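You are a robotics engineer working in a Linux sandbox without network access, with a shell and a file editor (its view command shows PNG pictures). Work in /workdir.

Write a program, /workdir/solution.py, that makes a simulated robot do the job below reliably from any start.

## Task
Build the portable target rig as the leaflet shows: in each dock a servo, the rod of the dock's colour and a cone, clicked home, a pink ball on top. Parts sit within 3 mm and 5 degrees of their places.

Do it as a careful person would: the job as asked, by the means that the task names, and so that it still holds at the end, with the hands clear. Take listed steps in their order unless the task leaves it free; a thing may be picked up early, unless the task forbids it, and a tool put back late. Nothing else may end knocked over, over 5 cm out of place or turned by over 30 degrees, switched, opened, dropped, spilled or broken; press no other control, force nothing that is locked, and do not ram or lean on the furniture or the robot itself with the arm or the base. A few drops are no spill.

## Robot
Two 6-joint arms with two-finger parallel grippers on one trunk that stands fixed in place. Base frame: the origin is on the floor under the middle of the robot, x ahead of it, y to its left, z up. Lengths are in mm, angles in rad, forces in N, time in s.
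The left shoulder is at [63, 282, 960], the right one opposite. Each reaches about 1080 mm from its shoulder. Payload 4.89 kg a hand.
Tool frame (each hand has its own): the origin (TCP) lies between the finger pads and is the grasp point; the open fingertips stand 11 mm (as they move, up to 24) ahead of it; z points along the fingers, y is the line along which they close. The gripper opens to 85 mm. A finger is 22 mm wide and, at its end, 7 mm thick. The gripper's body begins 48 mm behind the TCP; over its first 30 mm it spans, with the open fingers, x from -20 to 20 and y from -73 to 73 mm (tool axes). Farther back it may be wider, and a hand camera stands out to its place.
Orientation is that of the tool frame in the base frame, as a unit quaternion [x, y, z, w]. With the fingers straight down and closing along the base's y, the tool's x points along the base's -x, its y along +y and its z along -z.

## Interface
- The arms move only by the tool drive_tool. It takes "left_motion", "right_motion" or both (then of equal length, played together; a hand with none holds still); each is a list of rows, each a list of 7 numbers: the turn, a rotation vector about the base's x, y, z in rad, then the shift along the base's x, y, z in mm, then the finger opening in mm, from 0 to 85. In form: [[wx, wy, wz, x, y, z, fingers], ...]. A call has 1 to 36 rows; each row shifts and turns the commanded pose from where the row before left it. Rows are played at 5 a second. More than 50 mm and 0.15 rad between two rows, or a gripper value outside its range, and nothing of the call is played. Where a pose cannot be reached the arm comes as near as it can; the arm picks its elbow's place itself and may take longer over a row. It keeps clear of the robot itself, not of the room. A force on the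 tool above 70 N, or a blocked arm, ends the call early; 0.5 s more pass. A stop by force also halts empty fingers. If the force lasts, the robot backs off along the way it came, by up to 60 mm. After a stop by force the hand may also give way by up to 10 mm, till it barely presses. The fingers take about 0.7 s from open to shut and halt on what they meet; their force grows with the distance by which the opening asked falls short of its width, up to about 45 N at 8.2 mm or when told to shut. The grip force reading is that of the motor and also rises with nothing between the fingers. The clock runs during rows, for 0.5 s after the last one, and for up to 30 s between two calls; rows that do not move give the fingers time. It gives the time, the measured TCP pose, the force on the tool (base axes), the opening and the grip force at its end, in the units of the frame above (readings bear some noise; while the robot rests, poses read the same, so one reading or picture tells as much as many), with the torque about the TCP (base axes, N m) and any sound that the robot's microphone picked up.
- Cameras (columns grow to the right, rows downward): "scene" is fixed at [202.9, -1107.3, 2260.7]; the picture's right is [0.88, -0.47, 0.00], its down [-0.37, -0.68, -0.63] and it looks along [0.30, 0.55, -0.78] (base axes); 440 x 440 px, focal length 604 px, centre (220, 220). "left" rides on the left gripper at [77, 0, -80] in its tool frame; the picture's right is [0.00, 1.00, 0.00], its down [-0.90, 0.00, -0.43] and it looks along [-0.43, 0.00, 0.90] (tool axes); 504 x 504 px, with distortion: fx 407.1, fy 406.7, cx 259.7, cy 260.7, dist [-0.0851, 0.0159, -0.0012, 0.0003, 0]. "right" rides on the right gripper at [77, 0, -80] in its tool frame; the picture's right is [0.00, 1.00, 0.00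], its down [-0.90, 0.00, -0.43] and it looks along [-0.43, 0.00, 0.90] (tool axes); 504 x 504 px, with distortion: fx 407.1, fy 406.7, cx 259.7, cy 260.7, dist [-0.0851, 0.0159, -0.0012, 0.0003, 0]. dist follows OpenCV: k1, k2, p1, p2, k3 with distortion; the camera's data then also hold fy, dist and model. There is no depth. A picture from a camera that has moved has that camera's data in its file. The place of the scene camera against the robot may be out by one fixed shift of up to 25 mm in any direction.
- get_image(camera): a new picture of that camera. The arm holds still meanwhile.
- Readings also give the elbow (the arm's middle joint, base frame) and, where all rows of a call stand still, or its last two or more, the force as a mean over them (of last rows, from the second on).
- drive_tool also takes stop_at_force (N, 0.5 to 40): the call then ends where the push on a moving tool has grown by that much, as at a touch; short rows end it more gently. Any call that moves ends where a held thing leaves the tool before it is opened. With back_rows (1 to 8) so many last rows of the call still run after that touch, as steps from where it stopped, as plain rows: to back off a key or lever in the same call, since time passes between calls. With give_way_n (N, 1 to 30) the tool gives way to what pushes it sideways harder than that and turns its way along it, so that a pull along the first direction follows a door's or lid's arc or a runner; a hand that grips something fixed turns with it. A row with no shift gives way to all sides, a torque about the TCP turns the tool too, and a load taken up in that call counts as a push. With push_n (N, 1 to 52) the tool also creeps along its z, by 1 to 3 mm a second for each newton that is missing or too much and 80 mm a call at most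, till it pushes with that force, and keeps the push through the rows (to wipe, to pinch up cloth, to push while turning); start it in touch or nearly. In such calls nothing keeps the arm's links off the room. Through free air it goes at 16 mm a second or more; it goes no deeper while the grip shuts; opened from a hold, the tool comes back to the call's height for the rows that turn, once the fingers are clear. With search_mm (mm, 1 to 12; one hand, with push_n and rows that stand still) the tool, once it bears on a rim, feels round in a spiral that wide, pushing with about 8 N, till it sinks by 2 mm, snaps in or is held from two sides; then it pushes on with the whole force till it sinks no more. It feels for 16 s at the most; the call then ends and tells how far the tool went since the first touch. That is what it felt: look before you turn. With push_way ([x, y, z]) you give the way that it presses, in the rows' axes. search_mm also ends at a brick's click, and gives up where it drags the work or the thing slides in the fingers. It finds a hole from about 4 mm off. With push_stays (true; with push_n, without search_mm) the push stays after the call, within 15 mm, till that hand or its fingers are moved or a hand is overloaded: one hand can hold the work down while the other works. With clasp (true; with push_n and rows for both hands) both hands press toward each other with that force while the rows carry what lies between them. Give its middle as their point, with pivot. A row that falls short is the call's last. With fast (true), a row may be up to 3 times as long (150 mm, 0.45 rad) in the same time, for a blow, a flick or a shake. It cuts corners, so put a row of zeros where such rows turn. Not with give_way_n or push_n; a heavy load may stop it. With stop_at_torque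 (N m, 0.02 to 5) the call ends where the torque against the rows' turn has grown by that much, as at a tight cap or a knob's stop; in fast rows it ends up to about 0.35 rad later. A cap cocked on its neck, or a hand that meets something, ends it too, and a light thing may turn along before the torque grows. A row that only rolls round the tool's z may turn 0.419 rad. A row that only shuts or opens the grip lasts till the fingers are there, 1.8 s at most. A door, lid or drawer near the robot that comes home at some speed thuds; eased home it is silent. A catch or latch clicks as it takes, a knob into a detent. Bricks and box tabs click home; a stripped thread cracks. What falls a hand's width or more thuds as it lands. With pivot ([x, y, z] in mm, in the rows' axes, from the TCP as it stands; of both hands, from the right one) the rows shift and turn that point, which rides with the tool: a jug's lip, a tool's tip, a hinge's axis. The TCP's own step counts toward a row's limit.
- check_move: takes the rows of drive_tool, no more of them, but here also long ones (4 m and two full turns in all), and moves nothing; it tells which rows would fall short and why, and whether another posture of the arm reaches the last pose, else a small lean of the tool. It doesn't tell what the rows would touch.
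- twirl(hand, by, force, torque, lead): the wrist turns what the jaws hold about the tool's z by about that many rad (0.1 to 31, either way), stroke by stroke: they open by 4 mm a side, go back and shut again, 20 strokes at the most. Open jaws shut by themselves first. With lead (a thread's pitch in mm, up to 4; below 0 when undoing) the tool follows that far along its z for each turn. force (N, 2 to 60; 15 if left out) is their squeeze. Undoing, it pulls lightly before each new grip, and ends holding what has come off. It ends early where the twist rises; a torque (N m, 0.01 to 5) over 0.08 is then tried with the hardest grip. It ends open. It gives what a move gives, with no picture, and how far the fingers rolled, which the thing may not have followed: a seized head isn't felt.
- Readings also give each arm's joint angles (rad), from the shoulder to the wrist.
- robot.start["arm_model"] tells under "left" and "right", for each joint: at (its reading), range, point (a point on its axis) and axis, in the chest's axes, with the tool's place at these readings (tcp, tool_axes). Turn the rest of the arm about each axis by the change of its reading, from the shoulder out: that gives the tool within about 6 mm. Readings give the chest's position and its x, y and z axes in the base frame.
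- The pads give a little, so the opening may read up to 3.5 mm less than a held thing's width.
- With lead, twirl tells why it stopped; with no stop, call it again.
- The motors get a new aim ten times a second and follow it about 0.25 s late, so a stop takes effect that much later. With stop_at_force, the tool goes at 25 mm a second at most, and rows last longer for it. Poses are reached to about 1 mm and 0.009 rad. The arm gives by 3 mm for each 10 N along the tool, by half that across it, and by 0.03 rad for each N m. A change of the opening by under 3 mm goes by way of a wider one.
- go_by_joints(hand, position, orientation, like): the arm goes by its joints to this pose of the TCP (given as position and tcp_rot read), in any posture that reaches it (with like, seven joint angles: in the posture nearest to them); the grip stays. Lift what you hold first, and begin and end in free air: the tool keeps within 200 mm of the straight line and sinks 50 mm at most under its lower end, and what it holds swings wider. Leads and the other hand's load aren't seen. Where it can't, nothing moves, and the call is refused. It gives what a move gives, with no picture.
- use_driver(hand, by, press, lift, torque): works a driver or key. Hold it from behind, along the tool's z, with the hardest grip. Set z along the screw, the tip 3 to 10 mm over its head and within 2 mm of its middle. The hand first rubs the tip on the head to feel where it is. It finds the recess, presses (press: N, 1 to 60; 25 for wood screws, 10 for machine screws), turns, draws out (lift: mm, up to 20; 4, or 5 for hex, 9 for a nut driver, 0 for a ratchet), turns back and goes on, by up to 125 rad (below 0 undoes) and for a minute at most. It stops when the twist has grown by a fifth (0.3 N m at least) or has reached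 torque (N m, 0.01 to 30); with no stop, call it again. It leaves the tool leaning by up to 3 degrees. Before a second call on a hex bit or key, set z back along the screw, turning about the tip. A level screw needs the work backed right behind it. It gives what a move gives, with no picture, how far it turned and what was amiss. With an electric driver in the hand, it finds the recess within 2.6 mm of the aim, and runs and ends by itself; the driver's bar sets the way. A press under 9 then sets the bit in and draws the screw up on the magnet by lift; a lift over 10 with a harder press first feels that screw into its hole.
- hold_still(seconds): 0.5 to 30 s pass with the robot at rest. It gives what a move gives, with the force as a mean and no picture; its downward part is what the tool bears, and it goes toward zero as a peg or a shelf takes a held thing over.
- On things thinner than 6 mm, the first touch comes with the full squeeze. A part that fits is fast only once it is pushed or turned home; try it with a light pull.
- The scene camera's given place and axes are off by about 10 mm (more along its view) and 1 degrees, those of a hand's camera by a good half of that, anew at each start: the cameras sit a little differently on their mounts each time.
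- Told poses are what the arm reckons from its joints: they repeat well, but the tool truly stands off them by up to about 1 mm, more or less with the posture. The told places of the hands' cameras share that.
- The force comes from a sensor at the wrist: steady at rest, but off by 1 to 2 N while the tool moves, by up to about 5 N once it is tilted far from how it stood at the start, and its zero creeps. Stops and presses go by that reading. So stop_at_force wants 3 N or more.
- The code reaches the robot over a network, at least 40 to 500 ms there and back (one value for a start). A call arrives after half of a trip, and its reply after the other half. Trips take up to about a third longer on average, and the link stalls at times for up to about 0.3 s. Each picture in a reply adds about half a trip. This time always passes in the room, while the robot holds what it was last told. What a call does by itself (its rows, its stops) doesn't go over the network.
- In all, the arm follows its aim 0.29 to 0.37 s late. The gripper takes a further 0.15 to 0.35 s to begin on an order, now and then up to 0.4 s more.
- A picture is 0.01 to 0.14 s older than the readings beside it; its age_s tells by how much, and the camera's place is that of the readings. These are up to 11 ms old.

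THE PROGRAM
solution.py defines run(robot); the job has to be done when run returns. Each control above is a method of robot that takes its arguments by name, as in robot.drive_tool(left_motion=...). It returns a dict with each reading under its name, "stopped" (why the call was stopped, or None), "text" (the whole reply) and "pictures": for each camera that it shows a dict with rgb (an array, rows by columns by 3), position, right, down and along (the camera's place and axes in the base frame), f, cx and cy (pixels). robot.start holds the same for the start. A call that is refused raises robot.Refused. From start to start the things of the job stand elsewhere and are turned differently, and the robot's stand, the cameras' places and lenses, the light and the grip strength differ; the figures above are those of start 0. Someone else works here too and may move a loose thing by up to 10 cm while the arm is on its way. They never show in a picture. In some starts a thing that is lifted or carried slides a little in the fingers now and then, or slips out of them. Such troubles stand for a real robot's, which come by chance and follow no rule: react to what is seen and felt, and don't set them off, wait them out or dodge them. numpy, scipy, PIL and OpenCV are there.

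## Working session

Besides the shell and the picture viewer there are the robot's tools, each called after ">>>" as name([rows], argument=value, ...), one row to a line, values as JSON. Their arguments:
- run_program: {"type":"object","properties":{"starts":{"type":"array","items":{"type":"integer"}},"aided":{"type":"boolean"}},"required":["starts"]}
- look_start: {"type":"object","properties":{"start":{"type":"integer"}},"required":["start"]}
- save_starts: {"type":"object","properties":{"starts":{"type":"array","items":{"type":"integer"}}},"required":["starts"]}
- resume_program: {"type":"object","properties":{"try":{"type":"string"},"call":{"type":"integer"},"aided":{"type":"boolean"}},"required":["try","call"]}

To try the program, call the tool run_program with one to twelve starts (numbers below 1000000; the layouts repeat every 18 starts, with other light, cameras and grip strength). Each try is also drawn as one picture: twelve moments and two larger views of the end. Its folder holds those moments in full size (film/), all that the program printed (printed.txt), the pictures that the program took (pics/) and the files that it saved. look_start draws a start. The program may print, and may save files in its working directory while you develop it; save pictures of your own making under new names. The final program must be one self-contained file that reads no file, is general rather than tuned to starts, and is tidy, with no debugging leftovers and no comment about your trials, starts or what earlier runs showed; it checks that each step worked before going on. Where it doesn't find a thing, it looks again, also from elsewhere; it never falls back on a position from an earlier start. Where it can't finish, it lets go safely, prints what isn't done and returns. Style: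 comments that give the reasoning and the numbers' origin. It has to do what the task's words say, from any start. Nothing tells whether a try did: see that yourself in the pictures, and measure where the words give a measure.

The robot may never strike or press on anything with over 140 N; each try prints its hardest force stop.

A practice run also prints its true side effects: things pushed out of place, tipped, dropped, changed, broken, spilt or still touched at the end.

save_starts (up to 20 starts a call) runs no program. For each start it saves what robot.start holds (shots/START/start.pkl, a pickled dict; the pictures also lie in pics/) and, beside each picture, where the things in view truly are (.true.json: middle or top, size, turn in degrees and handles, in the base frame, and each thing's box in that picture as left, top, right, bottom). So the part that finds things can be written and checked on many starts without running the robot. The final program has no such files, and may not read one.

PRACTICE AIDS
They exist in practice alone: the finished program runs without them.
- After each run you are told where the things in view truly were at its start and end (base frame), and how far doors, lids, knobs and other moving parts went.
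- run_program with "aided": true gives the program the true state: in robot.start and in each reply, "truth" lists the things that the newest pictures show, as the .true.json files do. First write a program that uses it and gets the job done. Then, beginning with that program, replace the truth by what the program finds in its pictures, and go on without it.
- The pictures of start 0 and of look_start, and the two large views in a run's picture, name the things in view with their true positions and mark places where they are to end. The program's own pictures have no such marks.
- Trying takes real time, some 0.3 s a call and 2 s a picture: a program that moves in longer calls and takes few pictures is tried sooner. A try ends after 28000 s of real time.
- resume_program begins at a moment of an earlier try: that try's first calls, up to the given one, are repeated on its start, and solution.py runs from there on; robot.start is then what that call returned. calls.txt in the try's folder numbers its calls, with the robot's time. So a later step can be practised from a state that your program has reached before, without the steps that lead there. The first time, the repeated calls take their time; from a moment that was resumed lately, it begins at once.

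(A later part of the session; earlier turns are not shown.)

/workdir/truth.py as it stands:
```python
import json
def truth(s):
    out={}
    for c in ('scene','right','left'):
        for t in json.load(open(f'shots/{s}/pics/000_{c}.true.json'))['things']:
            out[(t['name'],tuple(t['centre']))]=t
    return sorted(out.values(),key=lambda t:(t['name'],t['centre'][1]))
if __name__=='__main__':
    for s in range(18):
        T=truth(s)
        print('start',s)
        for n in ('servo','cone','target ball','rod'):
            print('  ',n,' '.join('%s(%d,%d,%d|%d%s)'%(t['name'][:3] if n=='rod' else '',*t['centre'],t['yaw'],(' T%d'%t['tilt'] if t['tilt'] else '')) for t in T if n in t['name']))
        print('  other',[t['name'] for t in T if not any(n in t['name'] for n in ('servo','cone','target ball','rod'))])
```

```bash
cd /workdir && cat src/37_ground.py src/40_arm.py src/50_hands.py
```

```text
# ---------------------------------------------------------------------------
# The ground: a map of the table with all that is not a part
# ---------------------------------------------------------------------------
class Ground:
    """Heights on a grid whose rows run along x: plate, docks, wooden boards and tall things at the back."""

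    CELL, ORIGIN, SHAPE = 2.0, np.array([540.0, -800.0]), (360, 800)
    TALL = 340.0

    def __init__(self, views, plate, parts=()):
        self.plate = plate
        self.xy = np.indices(self.SHAPE).transpose(1, 2, 0) * self.CELL + self.ORIGIN
        clear = [view.open * (view.covered([part.body for part in parts]) < 0.05) for view in views]
        colour = self.from_above(views, clear, TABLE_Z)
        level, tinted = colour.mean(2), norm(chroma(colour), axis=2) > 0.22
        on_plate = self.seen_from(plate)
        plate_top = (np.abs(on_plate) < PLATE_HALF).all(2)

        # The floor, and the gaps to the next tables, are dark.
        grey = max(self.patches(self.opened((level > 0.65) & ~tinted, 12)), key=np.sum)
        self.table = self.hull(grey)
        shade = level / self.lighting(level, grey & ~plate_top & (self.xy[..., 0] < 1000))
        self.bare = self.table & ~tinted & ~plate_top & (np.abs(shade - 0.95) < 0.3)

        self.height = np.where(plate_top, PLATE_H, 0.0)
        for at in DOCK_AT.values():
            self.height[(np.abs(on_plate - at) < (17, 21)).all(2)] = DOCK_RIM
        self.bodies = [Body(PLATE, plate)]
        # The rod rack is 195 mm long; the two trays are 220 and 240 mm long, and lower.
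        for top in (TRAY_H, RACK_H):
            colour = self.from_above(views, clear, TABLE_Z + top)
            wood = (norm(chroma(colour) - chroma(LOOKS["wood"]), axis=2) < 0.22) & (colour.max(2) > 0.4) & self.table
            for patch in self.patches(self.opened(wood, 4), 4000):
                middle, size, degrees = cv2.minAreaRect(self.xy[patch].astype(np.float32))
                if (max(size) < 210) == (top == RACK_H):
                    T, half = upright((*middle, TABLE_Z), rad(degrees)), np.array(size) / 2
                    self.bodies.append(Body([box(both(half[0]), both(half[1]), (0, top), "wood")], T))
                    self.height[(np.abs(self.seen_from(T)) < half + 1).all(2)] = top
        # Seen from the front, what is tall covers the table right up to the map's far border.
        # The leaflet is paler than the table; other things are darker, though not as black as the parts.
        for odd in (self.opened((shade > 1.15) & ~tinted, 3), self.opened((shade > 0.35) & (shade < 0.76), 20)):
            for patch in self.patches(odd & self.table & (self.height == 0), 5000):
                if patch[-40].any():
                    self.height[self.grown(np.maximum.accumulate(self.hull(patch)), 4)] = self.TALL
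        for part in parts:
            self.height[(self.height == self.TALL) & (norm(self.xy - part.middle[:2], axis=2) < 42)] = 0
        self.steps = [(TABLE_Z + top, self.away_from(self.height >= top)) for top in np.unique(self.height)[1:]]

    def from_above(self, views, clear, z):
        """The median colour that the views show at each cell, were it at height z (0 where none shows it)."""
        points = np.dstack([self.xy, np.full(self.SHAPE, z)])[::2, ::2]
        layers = []
        for view, mask in zip(views, clear):
            uv = view.project(points)
            seen = view.within(uv, 2) & (view.sample(mask, uv) > 0)
            layers.append(np.where(seen[..., None], view.sample(view.colour, uv), np.inf))
        layers = np.sort(layers, axis=0)
        median = np.take_along_axis(layers, np.isfinite(layers).sum(0, keepdims=True) // 2 % len(layers), 0)[0]
        return np.pad(cv2.resize(np.where(np.isfinite(median), median, 0).astype(np.float32), self.SHAPE[::-1]),
                      ((0, 1), (0, 1), (0, 0)), "edge")[1:, 1:]

    def lighting(self, level, mask):
        """A smooth surface through the brightness of the bare table."""
        x, y = (self.xy.transpose(2, 0, 1) - self.xy.mean((0, 1))[:, None, None]) / 500
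        terms = np.stack([x ** i * y ** j for i in range(2) for j in range(4 - i)], -1)
        smooth = np.ones(self.SHAPE)
        for limit in (0.3, 0.2, 0.12, 0.08):
            use = mask & (np.abs(level / smooth - 1) < limit)
            smooth = np.maximum(terms @ np.linalg.lstsq(terms[use][::7], level[use][::7], rcond=None)[0], 0.3)
        return smooth

    def away_from(self, mask):
        return cv2.distanceTransform((~mask).astype(np.uint8), cv2.DIST_L2, cv2.DIST_MASK_PRECISE) * self.CELL

    def grown(self, mask, mm):
        return self.away_from(mask) <= mm

    def opened(self, mask, mm):
        return self.grown(~self.grown(~mask, mm), mm)

    def patches(self, mask, least=0.0):
        """The connected pieces of a mask that cover at least so many square mm."""
        count, labels, stats, _ = cv2.connectedComponentsWithStats(mask.astype(np.uint8))
        return [labels == k for k in range(1, count) if stats[k, cv2.CC_STAT_AREA] * self.CELL ** 2 >= least]

    def hull(self, mask):
        corners = cv2.convexHull(cv2.findNonZero(mask.astype(np.uint8)))
        return cv2.fillConvexPoly(np.zeros(self.SHAPE, np.uint8), corners, 1) > 0

    def seen_from(self, T):
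        return (self.xy - T[:2, 3]) @ T[:2, :2]

    def cells(self, points):
        cell = np.rint((np.asarray(points)[..., :2] - self.ORIGIN) / self.CELL).astype(int)
        return np.clip(cell[..., 0], 0, self.SHAPE[0] - 1), np.clip(cell[..., 1], 0, self.SHAPE[1] - 1)

    def read(self, image, points):
        return image[self.cells(points)]

    def distance(self, points):
        cells, z = self.cells(points), points[..., 2]
        least = z - TABLE_Z
        for top, away in self.steps:
            beside = away[cells]
            least = np.minimum(least, np.where(beside > 0, np.hypot(beside, np.maximum(z - top, 0)), z - top))
        return least


# ---------------------------------------------------------------------------
# Arm kinematics and keeping clear
# ---------------------------------------------------------------------------
HANDS = {"left": 1, "right": -1}


def cross(a, b):
    return np.stack([a[..., i] * b[..., j] - a[..., j] * b[..., i] for i, j in ((1, 2), (2, 0), (0, 1))], -1)


def dot(a, b):
    return (a * b).sum(-1)


class Arm:
    """Closed-form model of one arm, elbow up, with its lengths taken from robot.start["arm_model"].

    Angles: heading of the arm's plane, shoulder (from upright), elbow (from straight),
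    wrist pitch (from level), wrist lean (out of the plane), roll of the tool."""

    # The joints' ranges less a margin; the elbow keeps 6 mm of reach in hand, and the lean
    # stays well away from 90 degrees, where the wrist is singular.
    LOW = np.array([-1.7, -0.9, 0.24, -1.3, -1.2, -2.95])
    HIGH = np.array([1.7, 1.5, 2.5, 1.6, 1.2, 2.95])

    def __init__(self, hand, start):
        model = start["arm_model"][hand]
        base, _, _, elbow, wrist, lean, roll = np.array(model["point"], float)
        across, pitch_axis = np.array(model["axis"][1]), np.array(model["axis"][5])
        self.side = HANDS[hand]
        self.base = base + start["chest position"]
        self.upper, self.fore = (norm(np.cross(v, across)) for v in (elbow - base, wrist - elbow))
        self.offset = (lean - base) @ across
        self.knuckle = abs((roll - lean) @ pitch_axis)
        self.tool = norm(np.array(model["tcp"]) - lean - pitch_axis * ((roll - lean) @ pitch_axis))

    def solve(self, Ts):
        """Angles for a stack of tool poses, and which of the poses can be reached."""
        z, x = Ts[:, :3, 2], Ts[:, :3, 0]
        to = Ts[:, :3, 3] - self.tool * z - self.base
        plane = np.arctan2(to[:, 1], to[:, 0]) - np.arcsin(np.clip(self.offset / norm(to[:, :2], axis=1), -1, 1))
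        ahead, across = self.axes(plane)
        knuckle = unit(cross(z, across))
        wrist = to - self.knuckle * knuckle
        out, up = dot(wrist, ahead), wrist[:, 2]
        elbow = np.arccos(np.clip((out ** 2 + up ** 2 - self.upper ** 2 - self.fore ** 2)
                                  / (2 * self.upper * self.fore), -1, 1))
        shoulder = np.arctan2(out, up) - np.arctan2(self.fore * np.sin(elbow), self.upper + self.fore * np.cos(elbow))
        q = np.c_[plane, shoulder, elbow, np.arctan2(knuckle[:, 2], dot(knuckle, ahead)),
                  np.arcsin(np.clip(dot(z, across), -1, 1)), np.arctan2(dot(cross(-knuckle, x), z), dot(-knuckle, x))]
        return q, ((q > self.LOW) & (q < self.HIGH)).all(1) & (q[:, 1:4].sum(1) < 4.6)

    @staticmethod
    def axes(plane):
        c, s = np.cos(plane), np.sin(plane)
        return np.c_[c, s, 0 * c], np.c_[-s, c, 0 * c]

    def place(self, q):
        """Tool poses for a stack of angles, and spheres round the arm's links."""
        ahead, across = self.axes(q[:, 0])
        cos, sin = np.cos(q)[:, :, None], np.sin(q)[:, :, None]
        bend = (q[:, 1] + q[:, 2])[:, None]
        elbow = self.base + self.upper * (sin[:, 1] * ahead + cos[:, 1] * EZ)
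        wrist = elbow + self.fore * (np.sin(bend) * ahead + np.cos(bend) * EZ)
        knuckle = cos[:, 3] * ahead + sin[:, 3] * EZ
        z = -cos[:, 4] * cross(knuckle, across) + sin[:, 4] * across
        x = -cos[:, 5] * knuckle - sin[:, 5] * cross(z, knuckle)
        inner = wrist + self.offset * across
        head = inner + self.knuckle * knuckle
        Ts = np.tile(np.eye(4), (len(q), 1, 1))
        Ts[:, :3] = np.stack([x, cross(z, x), z, head + self.tool * z], -1)
        # Housings: 40 mm round the wrist joints and forearm, 60 mm at the elbow, and 6 mm to spare.
        links = [(elbow, elbow + self.offset * across, 66, 3), (elbow, wrist, 48, 11),
                 (wrist - 0.16 * self.offset * across, inner, 48, 5), (inner - 20 * knuckle, head, 47, 5),
                 (head - 20 * z, head + 70 * z, 47, 4)]
        centres = np.concatenate([np.linspace(a, b, n, axis=1) for a, b, _, n in links], 1)
        return Ts, centres, np.concatenate([np.full(n, r) for _, _, r, n in links])

    def spheres(self, q, carried):
        """Centres and radii of the arm's spheres and of those that its tool carries."""
        Ts, centres, radii = self.place(q)
        moved = carried[:, :3] @ Ts[:, :3, :3].transpose(0, 2, 1) + Ts[:, None, :3, 3]
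        return np.concatenate([moved, centres], 1), np.r_[carried[:, 3], radii]


class Room:
    """What there is to bump into: the ground, and parts as (shape, pose)."""

    FAR = 30.0  # clearances are not told apart beyond this

    def __init__(self, ground, parts):
        self.ground = ground
        self.parts = [(part.shape, inverse(part.T), *part.bounds) for part in parts]

    def clearance(self, centres, radii):
        """The least free distance for each row of spheres."""
        least = np.minimum((self.ground.distance(centres) - radii).min(1), self.FAR)
        flat, flat_radii = centres.reshape(-1, 3), np.tile(radii, len(centres))
        if not self.parts:
            return least
        low_enough = np.flatnonzero(flat[:, 2] - flat_radii < max(high[2] for *_, high in self.parts) + self.FAR)
        for shape, to_part, low, high in self.parts:
            near = low_enough
            for axis in (1, 0, 2):
                value, slack = flat[near, axis], flat_radii[near] + self.FAR
                near = near[(value > low[axis] - slack) & (value < high[axis] + slack)]
            if len(near):
                distance = part_distance(shape, apply(to_part, flat[near])) - flat_radii[near]
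                np.minimum.at(least, near // len(radii), distance)
        return least


def line_poses(A, B, step, turn_step=0.1):
    """Poses on the straight way from A (left out) to B."""
    spin, shift = rotvec(B[:3, :3] @ A[:3, :3].T), B[:3, 3] - A[:3, 3]
    count = int(max(1, np.ceil(norm(shift) / step), np.ceil(norm(spin) / turn_step)))
    return np.array([pose(A[:3, 3] + s * shift, turn(s * spin) @ A[:3, :3]) for s in np.arange(1, count + 1) / count])


def joint_line(arm, a, b, step):
    """Angles from a (left out) to b, so dense that no part of the hand moves by more than about step."""
    Ts = arm.place(np.linspace(a, b, 9))[0]
    travel = norm(np.diff(Ts[:, :3, 3], axis=0), axis=1).max() * 8 + 120 * np.abs(b - a)[3:].sum()
    return np.linspace(a, b, int(np.ceil(travel / step)) + 2)[1:]


def find_way(arm, room, carried, start, goal, margin=14.0):
    """Corner angles of a free way between two sets of angles, or None.

    Lines in joint space cannot leave the arm's range. The way is taken directly, else over raised and
    drawn-back copies of its ends, else over scattered postures. It keeps the margin, except that close
    to an end it may be as tight as that end is."""
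    ends = np.array([start, goal])
    end_poses = arm.place(ends)[0]
    end_room = np.minimum(room.clearance(*arm.spheres(ends, carried)) - 1.5, margin)

    def free(a, b):
        q = joint_line(arm, a, b, 12)
        away = np.abs(q[:, None] - ends).max(2) * 700
        needed = np.minimum(end_room + 0.1 * np.maximum(away - 25, 0), margin).min(1)
        return (room.clearance(*arm.spheres(q, carried)) >= needed).all()

    if free(start, goal):
        return [goal]
    copies = []
    for T in end_poses:
        inward = unit((arm.base - T[:3, 3]) * (1, 1, 0))
        copies += [shifted(T, up * EZ + back * inward) for up in (0, 40, 90, 150, 220, 300) for back in (0, 50, 120, 220)]
    q, reachable = arm.solve(np.array(copies))
    random = np.random.default_rng(0)
    blends = start + (goal - start) * random.random((150, 1))
    scattered = np.clip(blends + random.normal(size=(150, 6)) * (0.2, 0.3, 0.4, 0.3, 0.3, 0.5), arm.LOW, arm.HIGH)
    for extra in (q[reachable], np.vstack([q[reachable], scattered])):
        extra = extra[room.clearance(*arm.spheres(extra, carried)) >= margin]
        nodes = np.vstack([ends, extra])
        at = arm.place(nodes)[0][:, :3, 3]
        cost = norm(at[:, None] - at, axis=2) + 100 * norm(nodes[:, None] - nodes, axis=2) + 40
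        cost[0, 1] = cost[1, 0] = 0
        checked = set()
        # Lazy search: take the cheapest way, check its legs, drop one that is blocked, and again.
        for _ in range(250):
            before = dijkstra(cost, indices=0, return_predecessors=True)[1]
            way = [1]
            while before[way[-1]] >= 0:
                way.append(before[way[-1]])
            if len(way) == 1:
                break
            for a, b in zip(way[1:], way):
                if (a, b) not in checked and not free(nodes[a], nodes[b]):
                    cost[a, b] = cost[b, a] = 0
                    break
                checked.add((a, b))
            else:
                return list(nodes[way[-2::-1]])
    return None


def aimed(target, distance, azimuth, pitch, roll=0.0):
    """The tool pose whose camera looks at target from that far, pitch degrees off straight down."""
    along = turn(rad(azimuth) * EZ) @ turn(-rad(pitch) * EY) @ -EZ
    R = turn(rad(azimuth) * EZ) @ swing(FINGERS_DOWN @ CAMERA_IN_TOOL[:3, 2], turn(-rad(pitch) * EY) @ -EZ)
    R = turn(rad(roll) * along) @ R @ FINGERS_DOWN
    return pose(np.asarray(target, float) - distance * along - R @ CAMERA_IN_TOOL[:3, 3], R)


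# ---------------------------------------------------------------------------
# Driving the arms
# ---------------------------------------------------------------------------
ROW_MM, ROW_RAD, ROWS_A_CALL = 46.0, 0.14, 36


class Hand:
    """One arm with its gripper and camera. Both hands share the newest readings."""

    def __init__(self, name, robot, readings):
        self.name, self.robot, self.readings = name, robot, readings
        self.arm, self.camera, self.side = Arm(name, robot.start), Camera(), HANDS[name]
        self.opening = FULL_GAP

    def read(self, key):
        return np.asarray(self.readings[f"{self.name}_{key}"], float)

    @property
    def tool(self):
        return pose(self.read("position"), Rotation.from_quat(self.read("tcp_rot")).as_matrix())

    @property
    def gap(self):
        return float(np.clip(self.read("finger_gap"), 0, FULL_GAP))

    @property
    def angles(self):
        return self.arm.solve(self.tool[None])[0][0]

    def play(self, rows, **options):
        """Play rows of turn and shift, in as many calls as it takes; return the last reply."""
        rows = [[*map(float, row), float(self.opening)] for row in rows]
        for first in range(0, len(rows), ROWS_A_CALL):
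            reply = self.robot.drive_tool(**{f"{self.name}_motion": rows[first:first + ROWS_A_CALL]}, **options)
            self.readings.update(reply)
            if reply["stopped"]:
                break
        return reply

    def follow(self, poses, settle=1, **options):
        """Go through poses that are no more than a row apart, then let the arm catch up for some rows."""
        chain = [self.tool, *poses]
        rows = [np.r_[rotvec(B[:3, :3] @ A[:3, :3].T), B[:3, 3] - A[:3, 3]] for A, B in zip(chain, chain[1:])]
        return self.play(rows + [np.zeros(6)] * settle, **options)

    def move(self, goal, step=ROW_MM, **options):
        return self.follow(line_poses(self.tool, goal, step, ROW_RAD), **options)

    def travel(self, corners, **options):
        """Go along straight lines in joint space."""
        chain = [self.angles, *corners]
        dense = self.arm.place(np.vstack([joint_line(self.arm, a, b, 4) for a, b in zip(chain, chain[1:])]))[0]
        ends = np.cumsum([len(joint_line(self.arm, a, b, 4)) for a, b in zip(chain, chain[1:])]) - 1
        poses = [self.tool]
        for index, T in enumerate(dense):
            step = twist_between(poses[-1], T)
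            if index in ends or norm(step[3:]) > ROW_MM - 6 or norm(step[:3]) > ROW_RAD - 0.035:
                poses.append(T)
        return self.follow(poses[1:], **options)

    def set_fingers(self, opening, rows=1):
        self.opening = opening
        return self.play([np.zeros(6)] * rows)

    def look(self):
        picture = self.robot.get_image(camera=self.name)["pictures"][self.name]
        return View(picture, self.camera, self.gap)
```

```bash
cd /workdir && cat src/60_finding.py dev.py td.py x_collect.py build.py
```

```text
# ---------------------------------------------------------------------------
# Finding the parts
# ---------------------------------------------------------------------------
PART_COUNT = {"servo": 5, "cone": 5, "ball": 5, **dict.fromkeys(ROD_LENGTH, 1)}
CELL = 4.0


def views_of(point, views, most):
    """The nearest views that show a point."""
    shown = [view for view in views if view.shows(point)]
    return sorted(shown, key=lambda view: norm(view.T[:3, 3] - point))[:most]


def evidence(view, ground):
    """For each pixel and each of SIGNS: 1 where it shows, -1 where not, 0 where the picture cannot tell."""
    uv = np.mgrid[0:view.size[1]:4, 0:view.size[0]:4][::-1].transpose(1, 2, 0) + 1.5
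    on_table = ground.read(ground.table, view.on_plane(uv, TABLE_Z)).reshape(uv.shape[:2])
    shown = 2 * view.signs(ground.plate).astype(np.float32) - 1
    # The floor is as dark as the parts, and a ball may hide a black part.
    shown[cv2.resize(on_table.astype(np.float32), view.size) < 0.99, 0] = 0
    shown[view.mask("pink") > 0, 0] = 0
    return np.pad((shown * view.open[..., None])[1:-1, 1:-1], ((1, 1), (1, 1), (0, 0)))


def read_pixels(image, uv, sign):
    u, v = (np.clip(np.rint(uv[..., k]), 0, image.shape[1 - k] - 1).astype(int) for k in (0, 1))
    return image[v, u, sign]


def marked_cells(shown, ground, wanted):
    """For each of SIGNS the cells over the table in whose direction most views show it."""
    xy = ground.xy[::2, ::2][wanted[::2, ::2]]
    heights = np.arange(TABLE_Z + 3, TABLE_Z + 100, CELL)
    cells = np.c_[np.repeat(xy, len(heights), axis=0), np.tile(heights, len(xy))]
    total = np.zeros((len(cells), len(SIGNS)), np.float32)
    for view, image in shown.items():
        total += read_pixels(image, view.project(cells), slice(None))
    return [cells[total[:, sign] > 1.2] for sign in range(len(SIGNS))]


def rest_turns(shape):
    """The ways in which a part can come to rest."""
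    def round_z(R, count, span=2 * np.pi):
        return [turn(span * k / count * EZ) @ R for k in range(count)]

    if shape == "ball":
        return [np.eye(3)]
    if shape == "cone":
        return [np.eye(3), turn(np.pi * EX)] + round_z(turn(rad(68) * EX), 16)
    if shape == "servo":
        return round_z(np.eye(3), 8, np.pi) + round_z(turn(rad(90) * EX), 16) + round_z(turn(rad(80) * EY), 16)
    return [np.eye(3)] + round_z(turn(rad(90) * EX), 60)


@cache
def faces(shape, direction):
    """Points on a 4 mm lattice that look black or coloured from a direction, and the sign of each."""
    middle, toward = middle_of(shape), unit(np.array(direction) + 1e-3)
    reach = max(middle[2], BALL_R) + 16
    lattice = np.mgrid[-reach:reach:CELL, -reach:reach:CELL, 0:1].reshape(3, -1).T
    eye = middle + 500 * toward
    rays = unit(middle + lattice @ (swing(EZ, toward) @ turn(0.4 * EZ)).T - eye)
    depth, colour, _ = cast(eye, rays, [Body(SOLIDS[shape], np.eye(4))])
    hit, sign = np.nonzero(norm(colour[:, None] - [LOOKS[name] for name in SIGNS], axis=2) < 0.01)
    return eye + rays[hit] * depth[hit, None], sign


def anchor(shape):
    """A point of a part that shows the same sign from nearly all sides, and that sign."""
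    if shape in SIGNS:
        return 41 * EZ, SIGNS.index(shape)
    return {"servo": 73, "cone": 42, "ball": 0, "white": 70}[shape] * EZ, SIGNS.index("pink" if shape == "ball" else "black")


def proposals(shape, cells, shown, ground):
    """(area, part) for resting parts that account for a good deal of what the views show."""
    point, sign = anchor(shape)
    tiles, tile_of = np.unique(cells[sign][:, :2] // 48, axis=0, return_inverse=True)
    rests = [(R, Part(shape, pose(-R @ point, R)).bounds[0][2]) for R in rest_turns(shape)]
    found = []
    for tile in range(len(tiles)):
        anchors = cells[sign][tile_of.ravel() == tile]
        middle, level = anchors.mean(0), ground.read(ground.height, anchors).max()
        views = views_of(middle, shown, 5)
        shifts = [view.project(anchors) - view.project(middle) for view in views]
        for R, below in rests:
            gap = anchors[:, 2] + below - TABLE_Z
            resting = np.flatnonzero((gap > -3) & (gap < min(level, RACK_H) + 3))
            if len(resting) and len(views) > 1:
                score, most = 0.0, 0
                for view, shift in zip(views, shifts):
                    points, signs = faces(shape, tuple(np.rint(4 * unit((view.T[:3, 3] - middle) @ R))))
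                    uv = view.project(middle + (points - point) @ R.T)
                    score = score + read_pixels(shown[view], uv + shift[resting, None], signs).sum(1)
                    most += len(points)
                if score.max() > {"cone": 0.3, "ball": 0.3, "servo": -0.05}.get(shape, -0.2) * most:
                    found.append((score.max() / len(views), Part(shape, pose(anchors[resting[score.argmax()]] - R @ point, R))))
    return found


def filling(part, views, others, plate):
    """Of the points that should look black or coloured and are not hidden, the share that do."""
    right = total = 0.0
    for view in views:
        eye = view.T[:3, 3]
        points, signs = faces(part.shape, tuple(np.rint(8 * unit((eye - part.middle) @ part.T[:3, :3]))))
        points = apply(part.T, points)
        uv = view.project(points)
        seen = (view.within(uv) & (view.sample(view.open, uv) > 0)
                & (cast(eye, unit(points - eye), others)[0] > norm(points - eye, axis=1)))
        right, total = right + read_pixels(view.signs(plate), uv, signs)[seen].sum(dtype=float), total + seen.sum()
    return right / max(total, 1)


def overlap(a, b):
    """Whether two parts would have to share space."""
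    if norm(a.middle - b.middle) > 150:
        return False
    return (part_distance(b.shape, apply(inverse(b.T) @ a.T, BEADS[a.shape][:, :3])) < 2).mean() > 0.2


def find_parts(views, ground, known=(), where=True):
    """The parts that the views show (where: in a mask of the ground), other than the known ones."""
    shown = {view: evidence(view, ground) for view in views}
    cells = marked_cells(shown, ground, ground.table & ground.grown(ground.height < ground.TALL, 30) & where)
    for part in known:
        cells = [c[part_distance(part.shape, apply(inverse(part.T), c)) > 5] for c in cells]
    wanted = {shape: count - sum(part.shape == shape for part in known) for shape, count in PART_COUNT.items()}
    queue = [entry for shape in wanted if wanted[shape] > 0 for entry in proposals(shape, cells, shown, ground)]
    tried, results, sure = [], [], list(known)
    for area, guess in sorted(queue, key=lambda entry: -entry[0]):
        alike = sum(other.shape == guess.shape and abs(other.lean - guess.lean) < 0.3
                    and norm(other.middle - guess.middle) < 30 for other in tried)
        if (alike >= 3
                or sum(part.shape == guess.shape for part in sure) >= PART_COUNT[guess.shape]
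                or any(overlap(guess, part) for part in sure)):
            continue
        tried.append(guess)
        seen_by = views_of(guess.middle, views, 7)
        others = ground.bodies + [part.body for part in sure if norm(part.middle - guess.middle) < 200]
        spread = np.r_[[1e-4 if guess.kind == "ball" else 0.15] * 3, [5] * 3]
        result = fit(guess.body.solids, guess.T, spread, seen_by, others, (6, 5, 4, 3, 2, 2))
        part = Part(guess.shape, result.T)
        fill = filling(part, seen_by, others, ground.plate)
        part.dbg = (area, result.quality, fill, len(seen_by))
        results.append((result.quality * fill, part))
        if results[-1][0] > 0.7:
            sure.append(part)
    found = []
    for merit, part in sorted(results, key=lambda entry: -entry[0]):
        if merit > 0.3 and wanted[part.shape] > 0 and not any(overlap(part, other) for other in [*known, *found]):
            wanted[part.shape] -= 1
            found.append(part)
    find_parts.results = results
    return found
import os; os.environ['OMP_NUM_THREADS']=os.environ['OPENBLAS_NUM_THREADS']='1'
import glob,pickle,time,sys,json
for _f in sorted(glob.glob('/workdir/src/*.py')): exec(compile(open(_f).read(),_f,'exec'))
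from vm import mont
np.set_printoptions(precision=2,suppress=True,linewidth=170)
def draw(view,bodies,others=(),k=2,crop=None,gamma=0.65):
    im=cv2.resize((255*(view.rgb/255)**gamma).astype(np.uint8),None,fx=k,fy=k,interpolation=cv2.INTER_CUBIC)
    for b in bodies:
        l=outline(view,b,[o for o in list(others)+list(bodies) if o.T is not b.T]+view.fingers())
        if not len(l.points): continue
        uv=view.project(apply(b.T,l.points))
        off,st=find_edges(view,uv,l.normals,l.contrast,3)
        for p,o,s in zip(uv,off,st):
            q=np.round((p+.5)*k-.5).astype(int); im[max(q[1],0):q[1]+1+(k>1.5),max(q[0],0):q[0]+1+(k>1.5)]=(0,255,0) if abs(o)<1.3 and s>.1 else (255,0,0)
    if crop is not None:
        c,w=crop; c=np.round(view.project(c)*k).astype(int); im=cv2.copyMakeBorder(im,w,w,w,w,cv2.BORDER_CONSTANT); c=np.clip(c,0,int(504*k)-1); im=im[c[1]:c[1]+2*w,c[0]:c[0]+2*w]
    return im
from truth import truth
def load(s,cal=True):
    f=glob.glob(f'/workdir/runs/00[678]_start{s}/views.pkl')[0]
    S=pickle.load(open(f,'rb')); cams={h:Camera() for h in HANDS}
    V=[View(e['pic'],cams[e['hand']],85) for e in S]
    for v,e in zip(V,S): v.tag,v.hand=e['tag'],e['hand']
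    for h in HANDS: cams[h].grey=table_colour([v for v in V if v.hand==h and v.tag=='survey'])
    cf=f'/workdir/cache/cal{s}.pkl'
    if cal and os.path.exists(cf):
        plate,ms,nd=pickle.load(open(cf,'rb'))
        for h in HANDS: cams[h].mount,cams[h].zoom=ms[h]
        for v,n in zip(V,nd): v.nudge=n
        return V,plate
    P=find_plate([v for v in V if v.hand=='left' and v.tag=='survey'])
    F=calibrate(V,P); os.makedirs('/workdir/cache',exist_ok=True)
    pickle.dump((F.T,{h:(c.mount,c.zoom) for h,c in cams.items()},[v.nudge for v in V]),open(cf,'wb'))
    print(s,F.T[:3,3],'%.2f'%np.degrees(heading(F.T[:3,0])),'q %.2f'%F.quality,*[f'{twist_between(np.eye(4),c.mount)*[57.3,57.3,57.3,1,1,1]} {c.zoom:.4f}' for c in cams.values()])
    return V,F.T
from dev import *
from multiprocessing import Pool
def one(s):
    V,P=load(s); G=Ground(V,P); t=time.time(); F=find_parts(V,G); t=time.time()-t
    T=truth(s); out=[]; errs=[]
    for tr in T:
        k='rod' if 'rod' in tr['name'] else 'servo' if 'servo' in tr['name'] else 'cone' if 'cone' in tr['name'] else 'ball'
        c=[p for p in F if p.kind==k and (k!='rod' or p.shape in tr['name'])]
        p=min(c,key=lambda p:norm(p.middle-tr['centre'])) if c else None
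        if p is None or norm(p.middle-tr['centre'])>3 or (k!='ball' and abs(np.degrees(p.lean)-tr['tilt'])>4): out.append(f"  BAD {tr['name']} {tr['centre']} T{tr['tilt']} {None if p is None else (p.middle,np.degrees(p.lean),np.array(p.dbg))}")
        else: errs.append(p.middle-tr['centre'])
        if k=='servo' and p and abs(wrap(2*(heading(p.T[:3,0])-rad(tr['yaw'])))/2)>rad(3): out.append(f'  yaw {np.degrees(wrap(2*(heading(p.T[:3,0])-rad(tr["yaw"])))/2):.1f}')
    worst={k:min((p.dbg[1]*p.dbg[2] for p in F if p.kind==k),default=0) for k in('servo','rod','cone','ball')}
    rej=[(m,p) for m,p in find_parts.results if p not in F]
    pickle.dump([(p.shape,p.T) for p in F],open(f'cache/parts{s}.pkl','wb'))
    return f"{s} n={len(F)} fits={len(find_parts.results)} {t:.0f}s maxerr {np.abs(errs).max(0)} worst {np.array(list(worst.values()))} bestrej {[(round(float(m),2),p.shape) for m,p in sorted(rej,key=lambda e:-e[0])[:2]]} leans {[(p.shape,int(np.degrees(p.lean))) for p in F if p.lean>0.05]}"+''.join('\n'+o for o in out)
if __name__=='__main__':
    with Pool(2) as pool:
        for r in pool.imap(one,[int(a) for a in sys.argv[1:]] or range(18)): print(r,flush=True)
def run(robot):
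    import pickle
    readings = dict(robot.start)
    hands = {n: Hand(n, robot, readings) for n in HANDS}
    store = []
    def go(h, T, tag):
        q, ok = h.arm.solve(T[None])
        if not ok[0]:
            print('unreach', h.name, tag); return None
        r = h.travel([q[0]])
        if r['stopped'] or norm(h.tool[:3, 3] - T[:3, 3]) > 2.5: print(h.name, tag, r['stopped'], h.tool[:3, 3] - T[:3, 3])
        if tag:
            p = robot.get_image(camera=h.name)['pictures'][h.name]
            store.append({'tag': tag, 'hand': h.name, 'pic': p, 'read': {k: v for k, v in readings.items() if k not in ('pictures', 'text', 'arm_model')}})
            return View(p, h.camera, h.gap)
    park = lambda h: go(h, pose((480, 420 * h.side, 1080), FINGERS_DOWN), None)
    park(hands['left'])
    for h in (hands['right'], hands['left']):
        V = [go(h, pose((697, h.side * y, 1120), FINGERS_DOWN), 'survey') for y in (560, 370, 180, -10)]
        h.camera.grey = table_colour(V)
        P = find_plate(V)
        if P is None:
            print('no plate'); P = upright((825, 0, 740))
        c = apply(P, (-10, 0, 10))
        for az, pitch, roll in ((-25, 38, 0), (-25, 20, 75), (-25, 20, -75)):
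            go(h, aimed(c + (0, 30 * h.side, 0), 380, az * h.side, pitch, roll), 'plate')
        for y in (200, 470):
            go(h, aimed((930, y * h.side, 760), 400, 0, 25), 'far')
        park(h)
    pickle.dump(store, open('views.pkl', 'wb'))
    print('t', readings['t'])
import glob,sys
def source(files=None): return ''.join(open(f).read() for f in files or sorted(glob.glob('/workdir/src/*.py')))
if __name__=='__main__':
    s=source()+''.join('\n\n'+open(f).read() for f in sys.argv[1:])
    compile(s,'solution.py','exec'); open('/workdir/solution.py','w').write(s); print(len(s.splitlines()),'lines')
```

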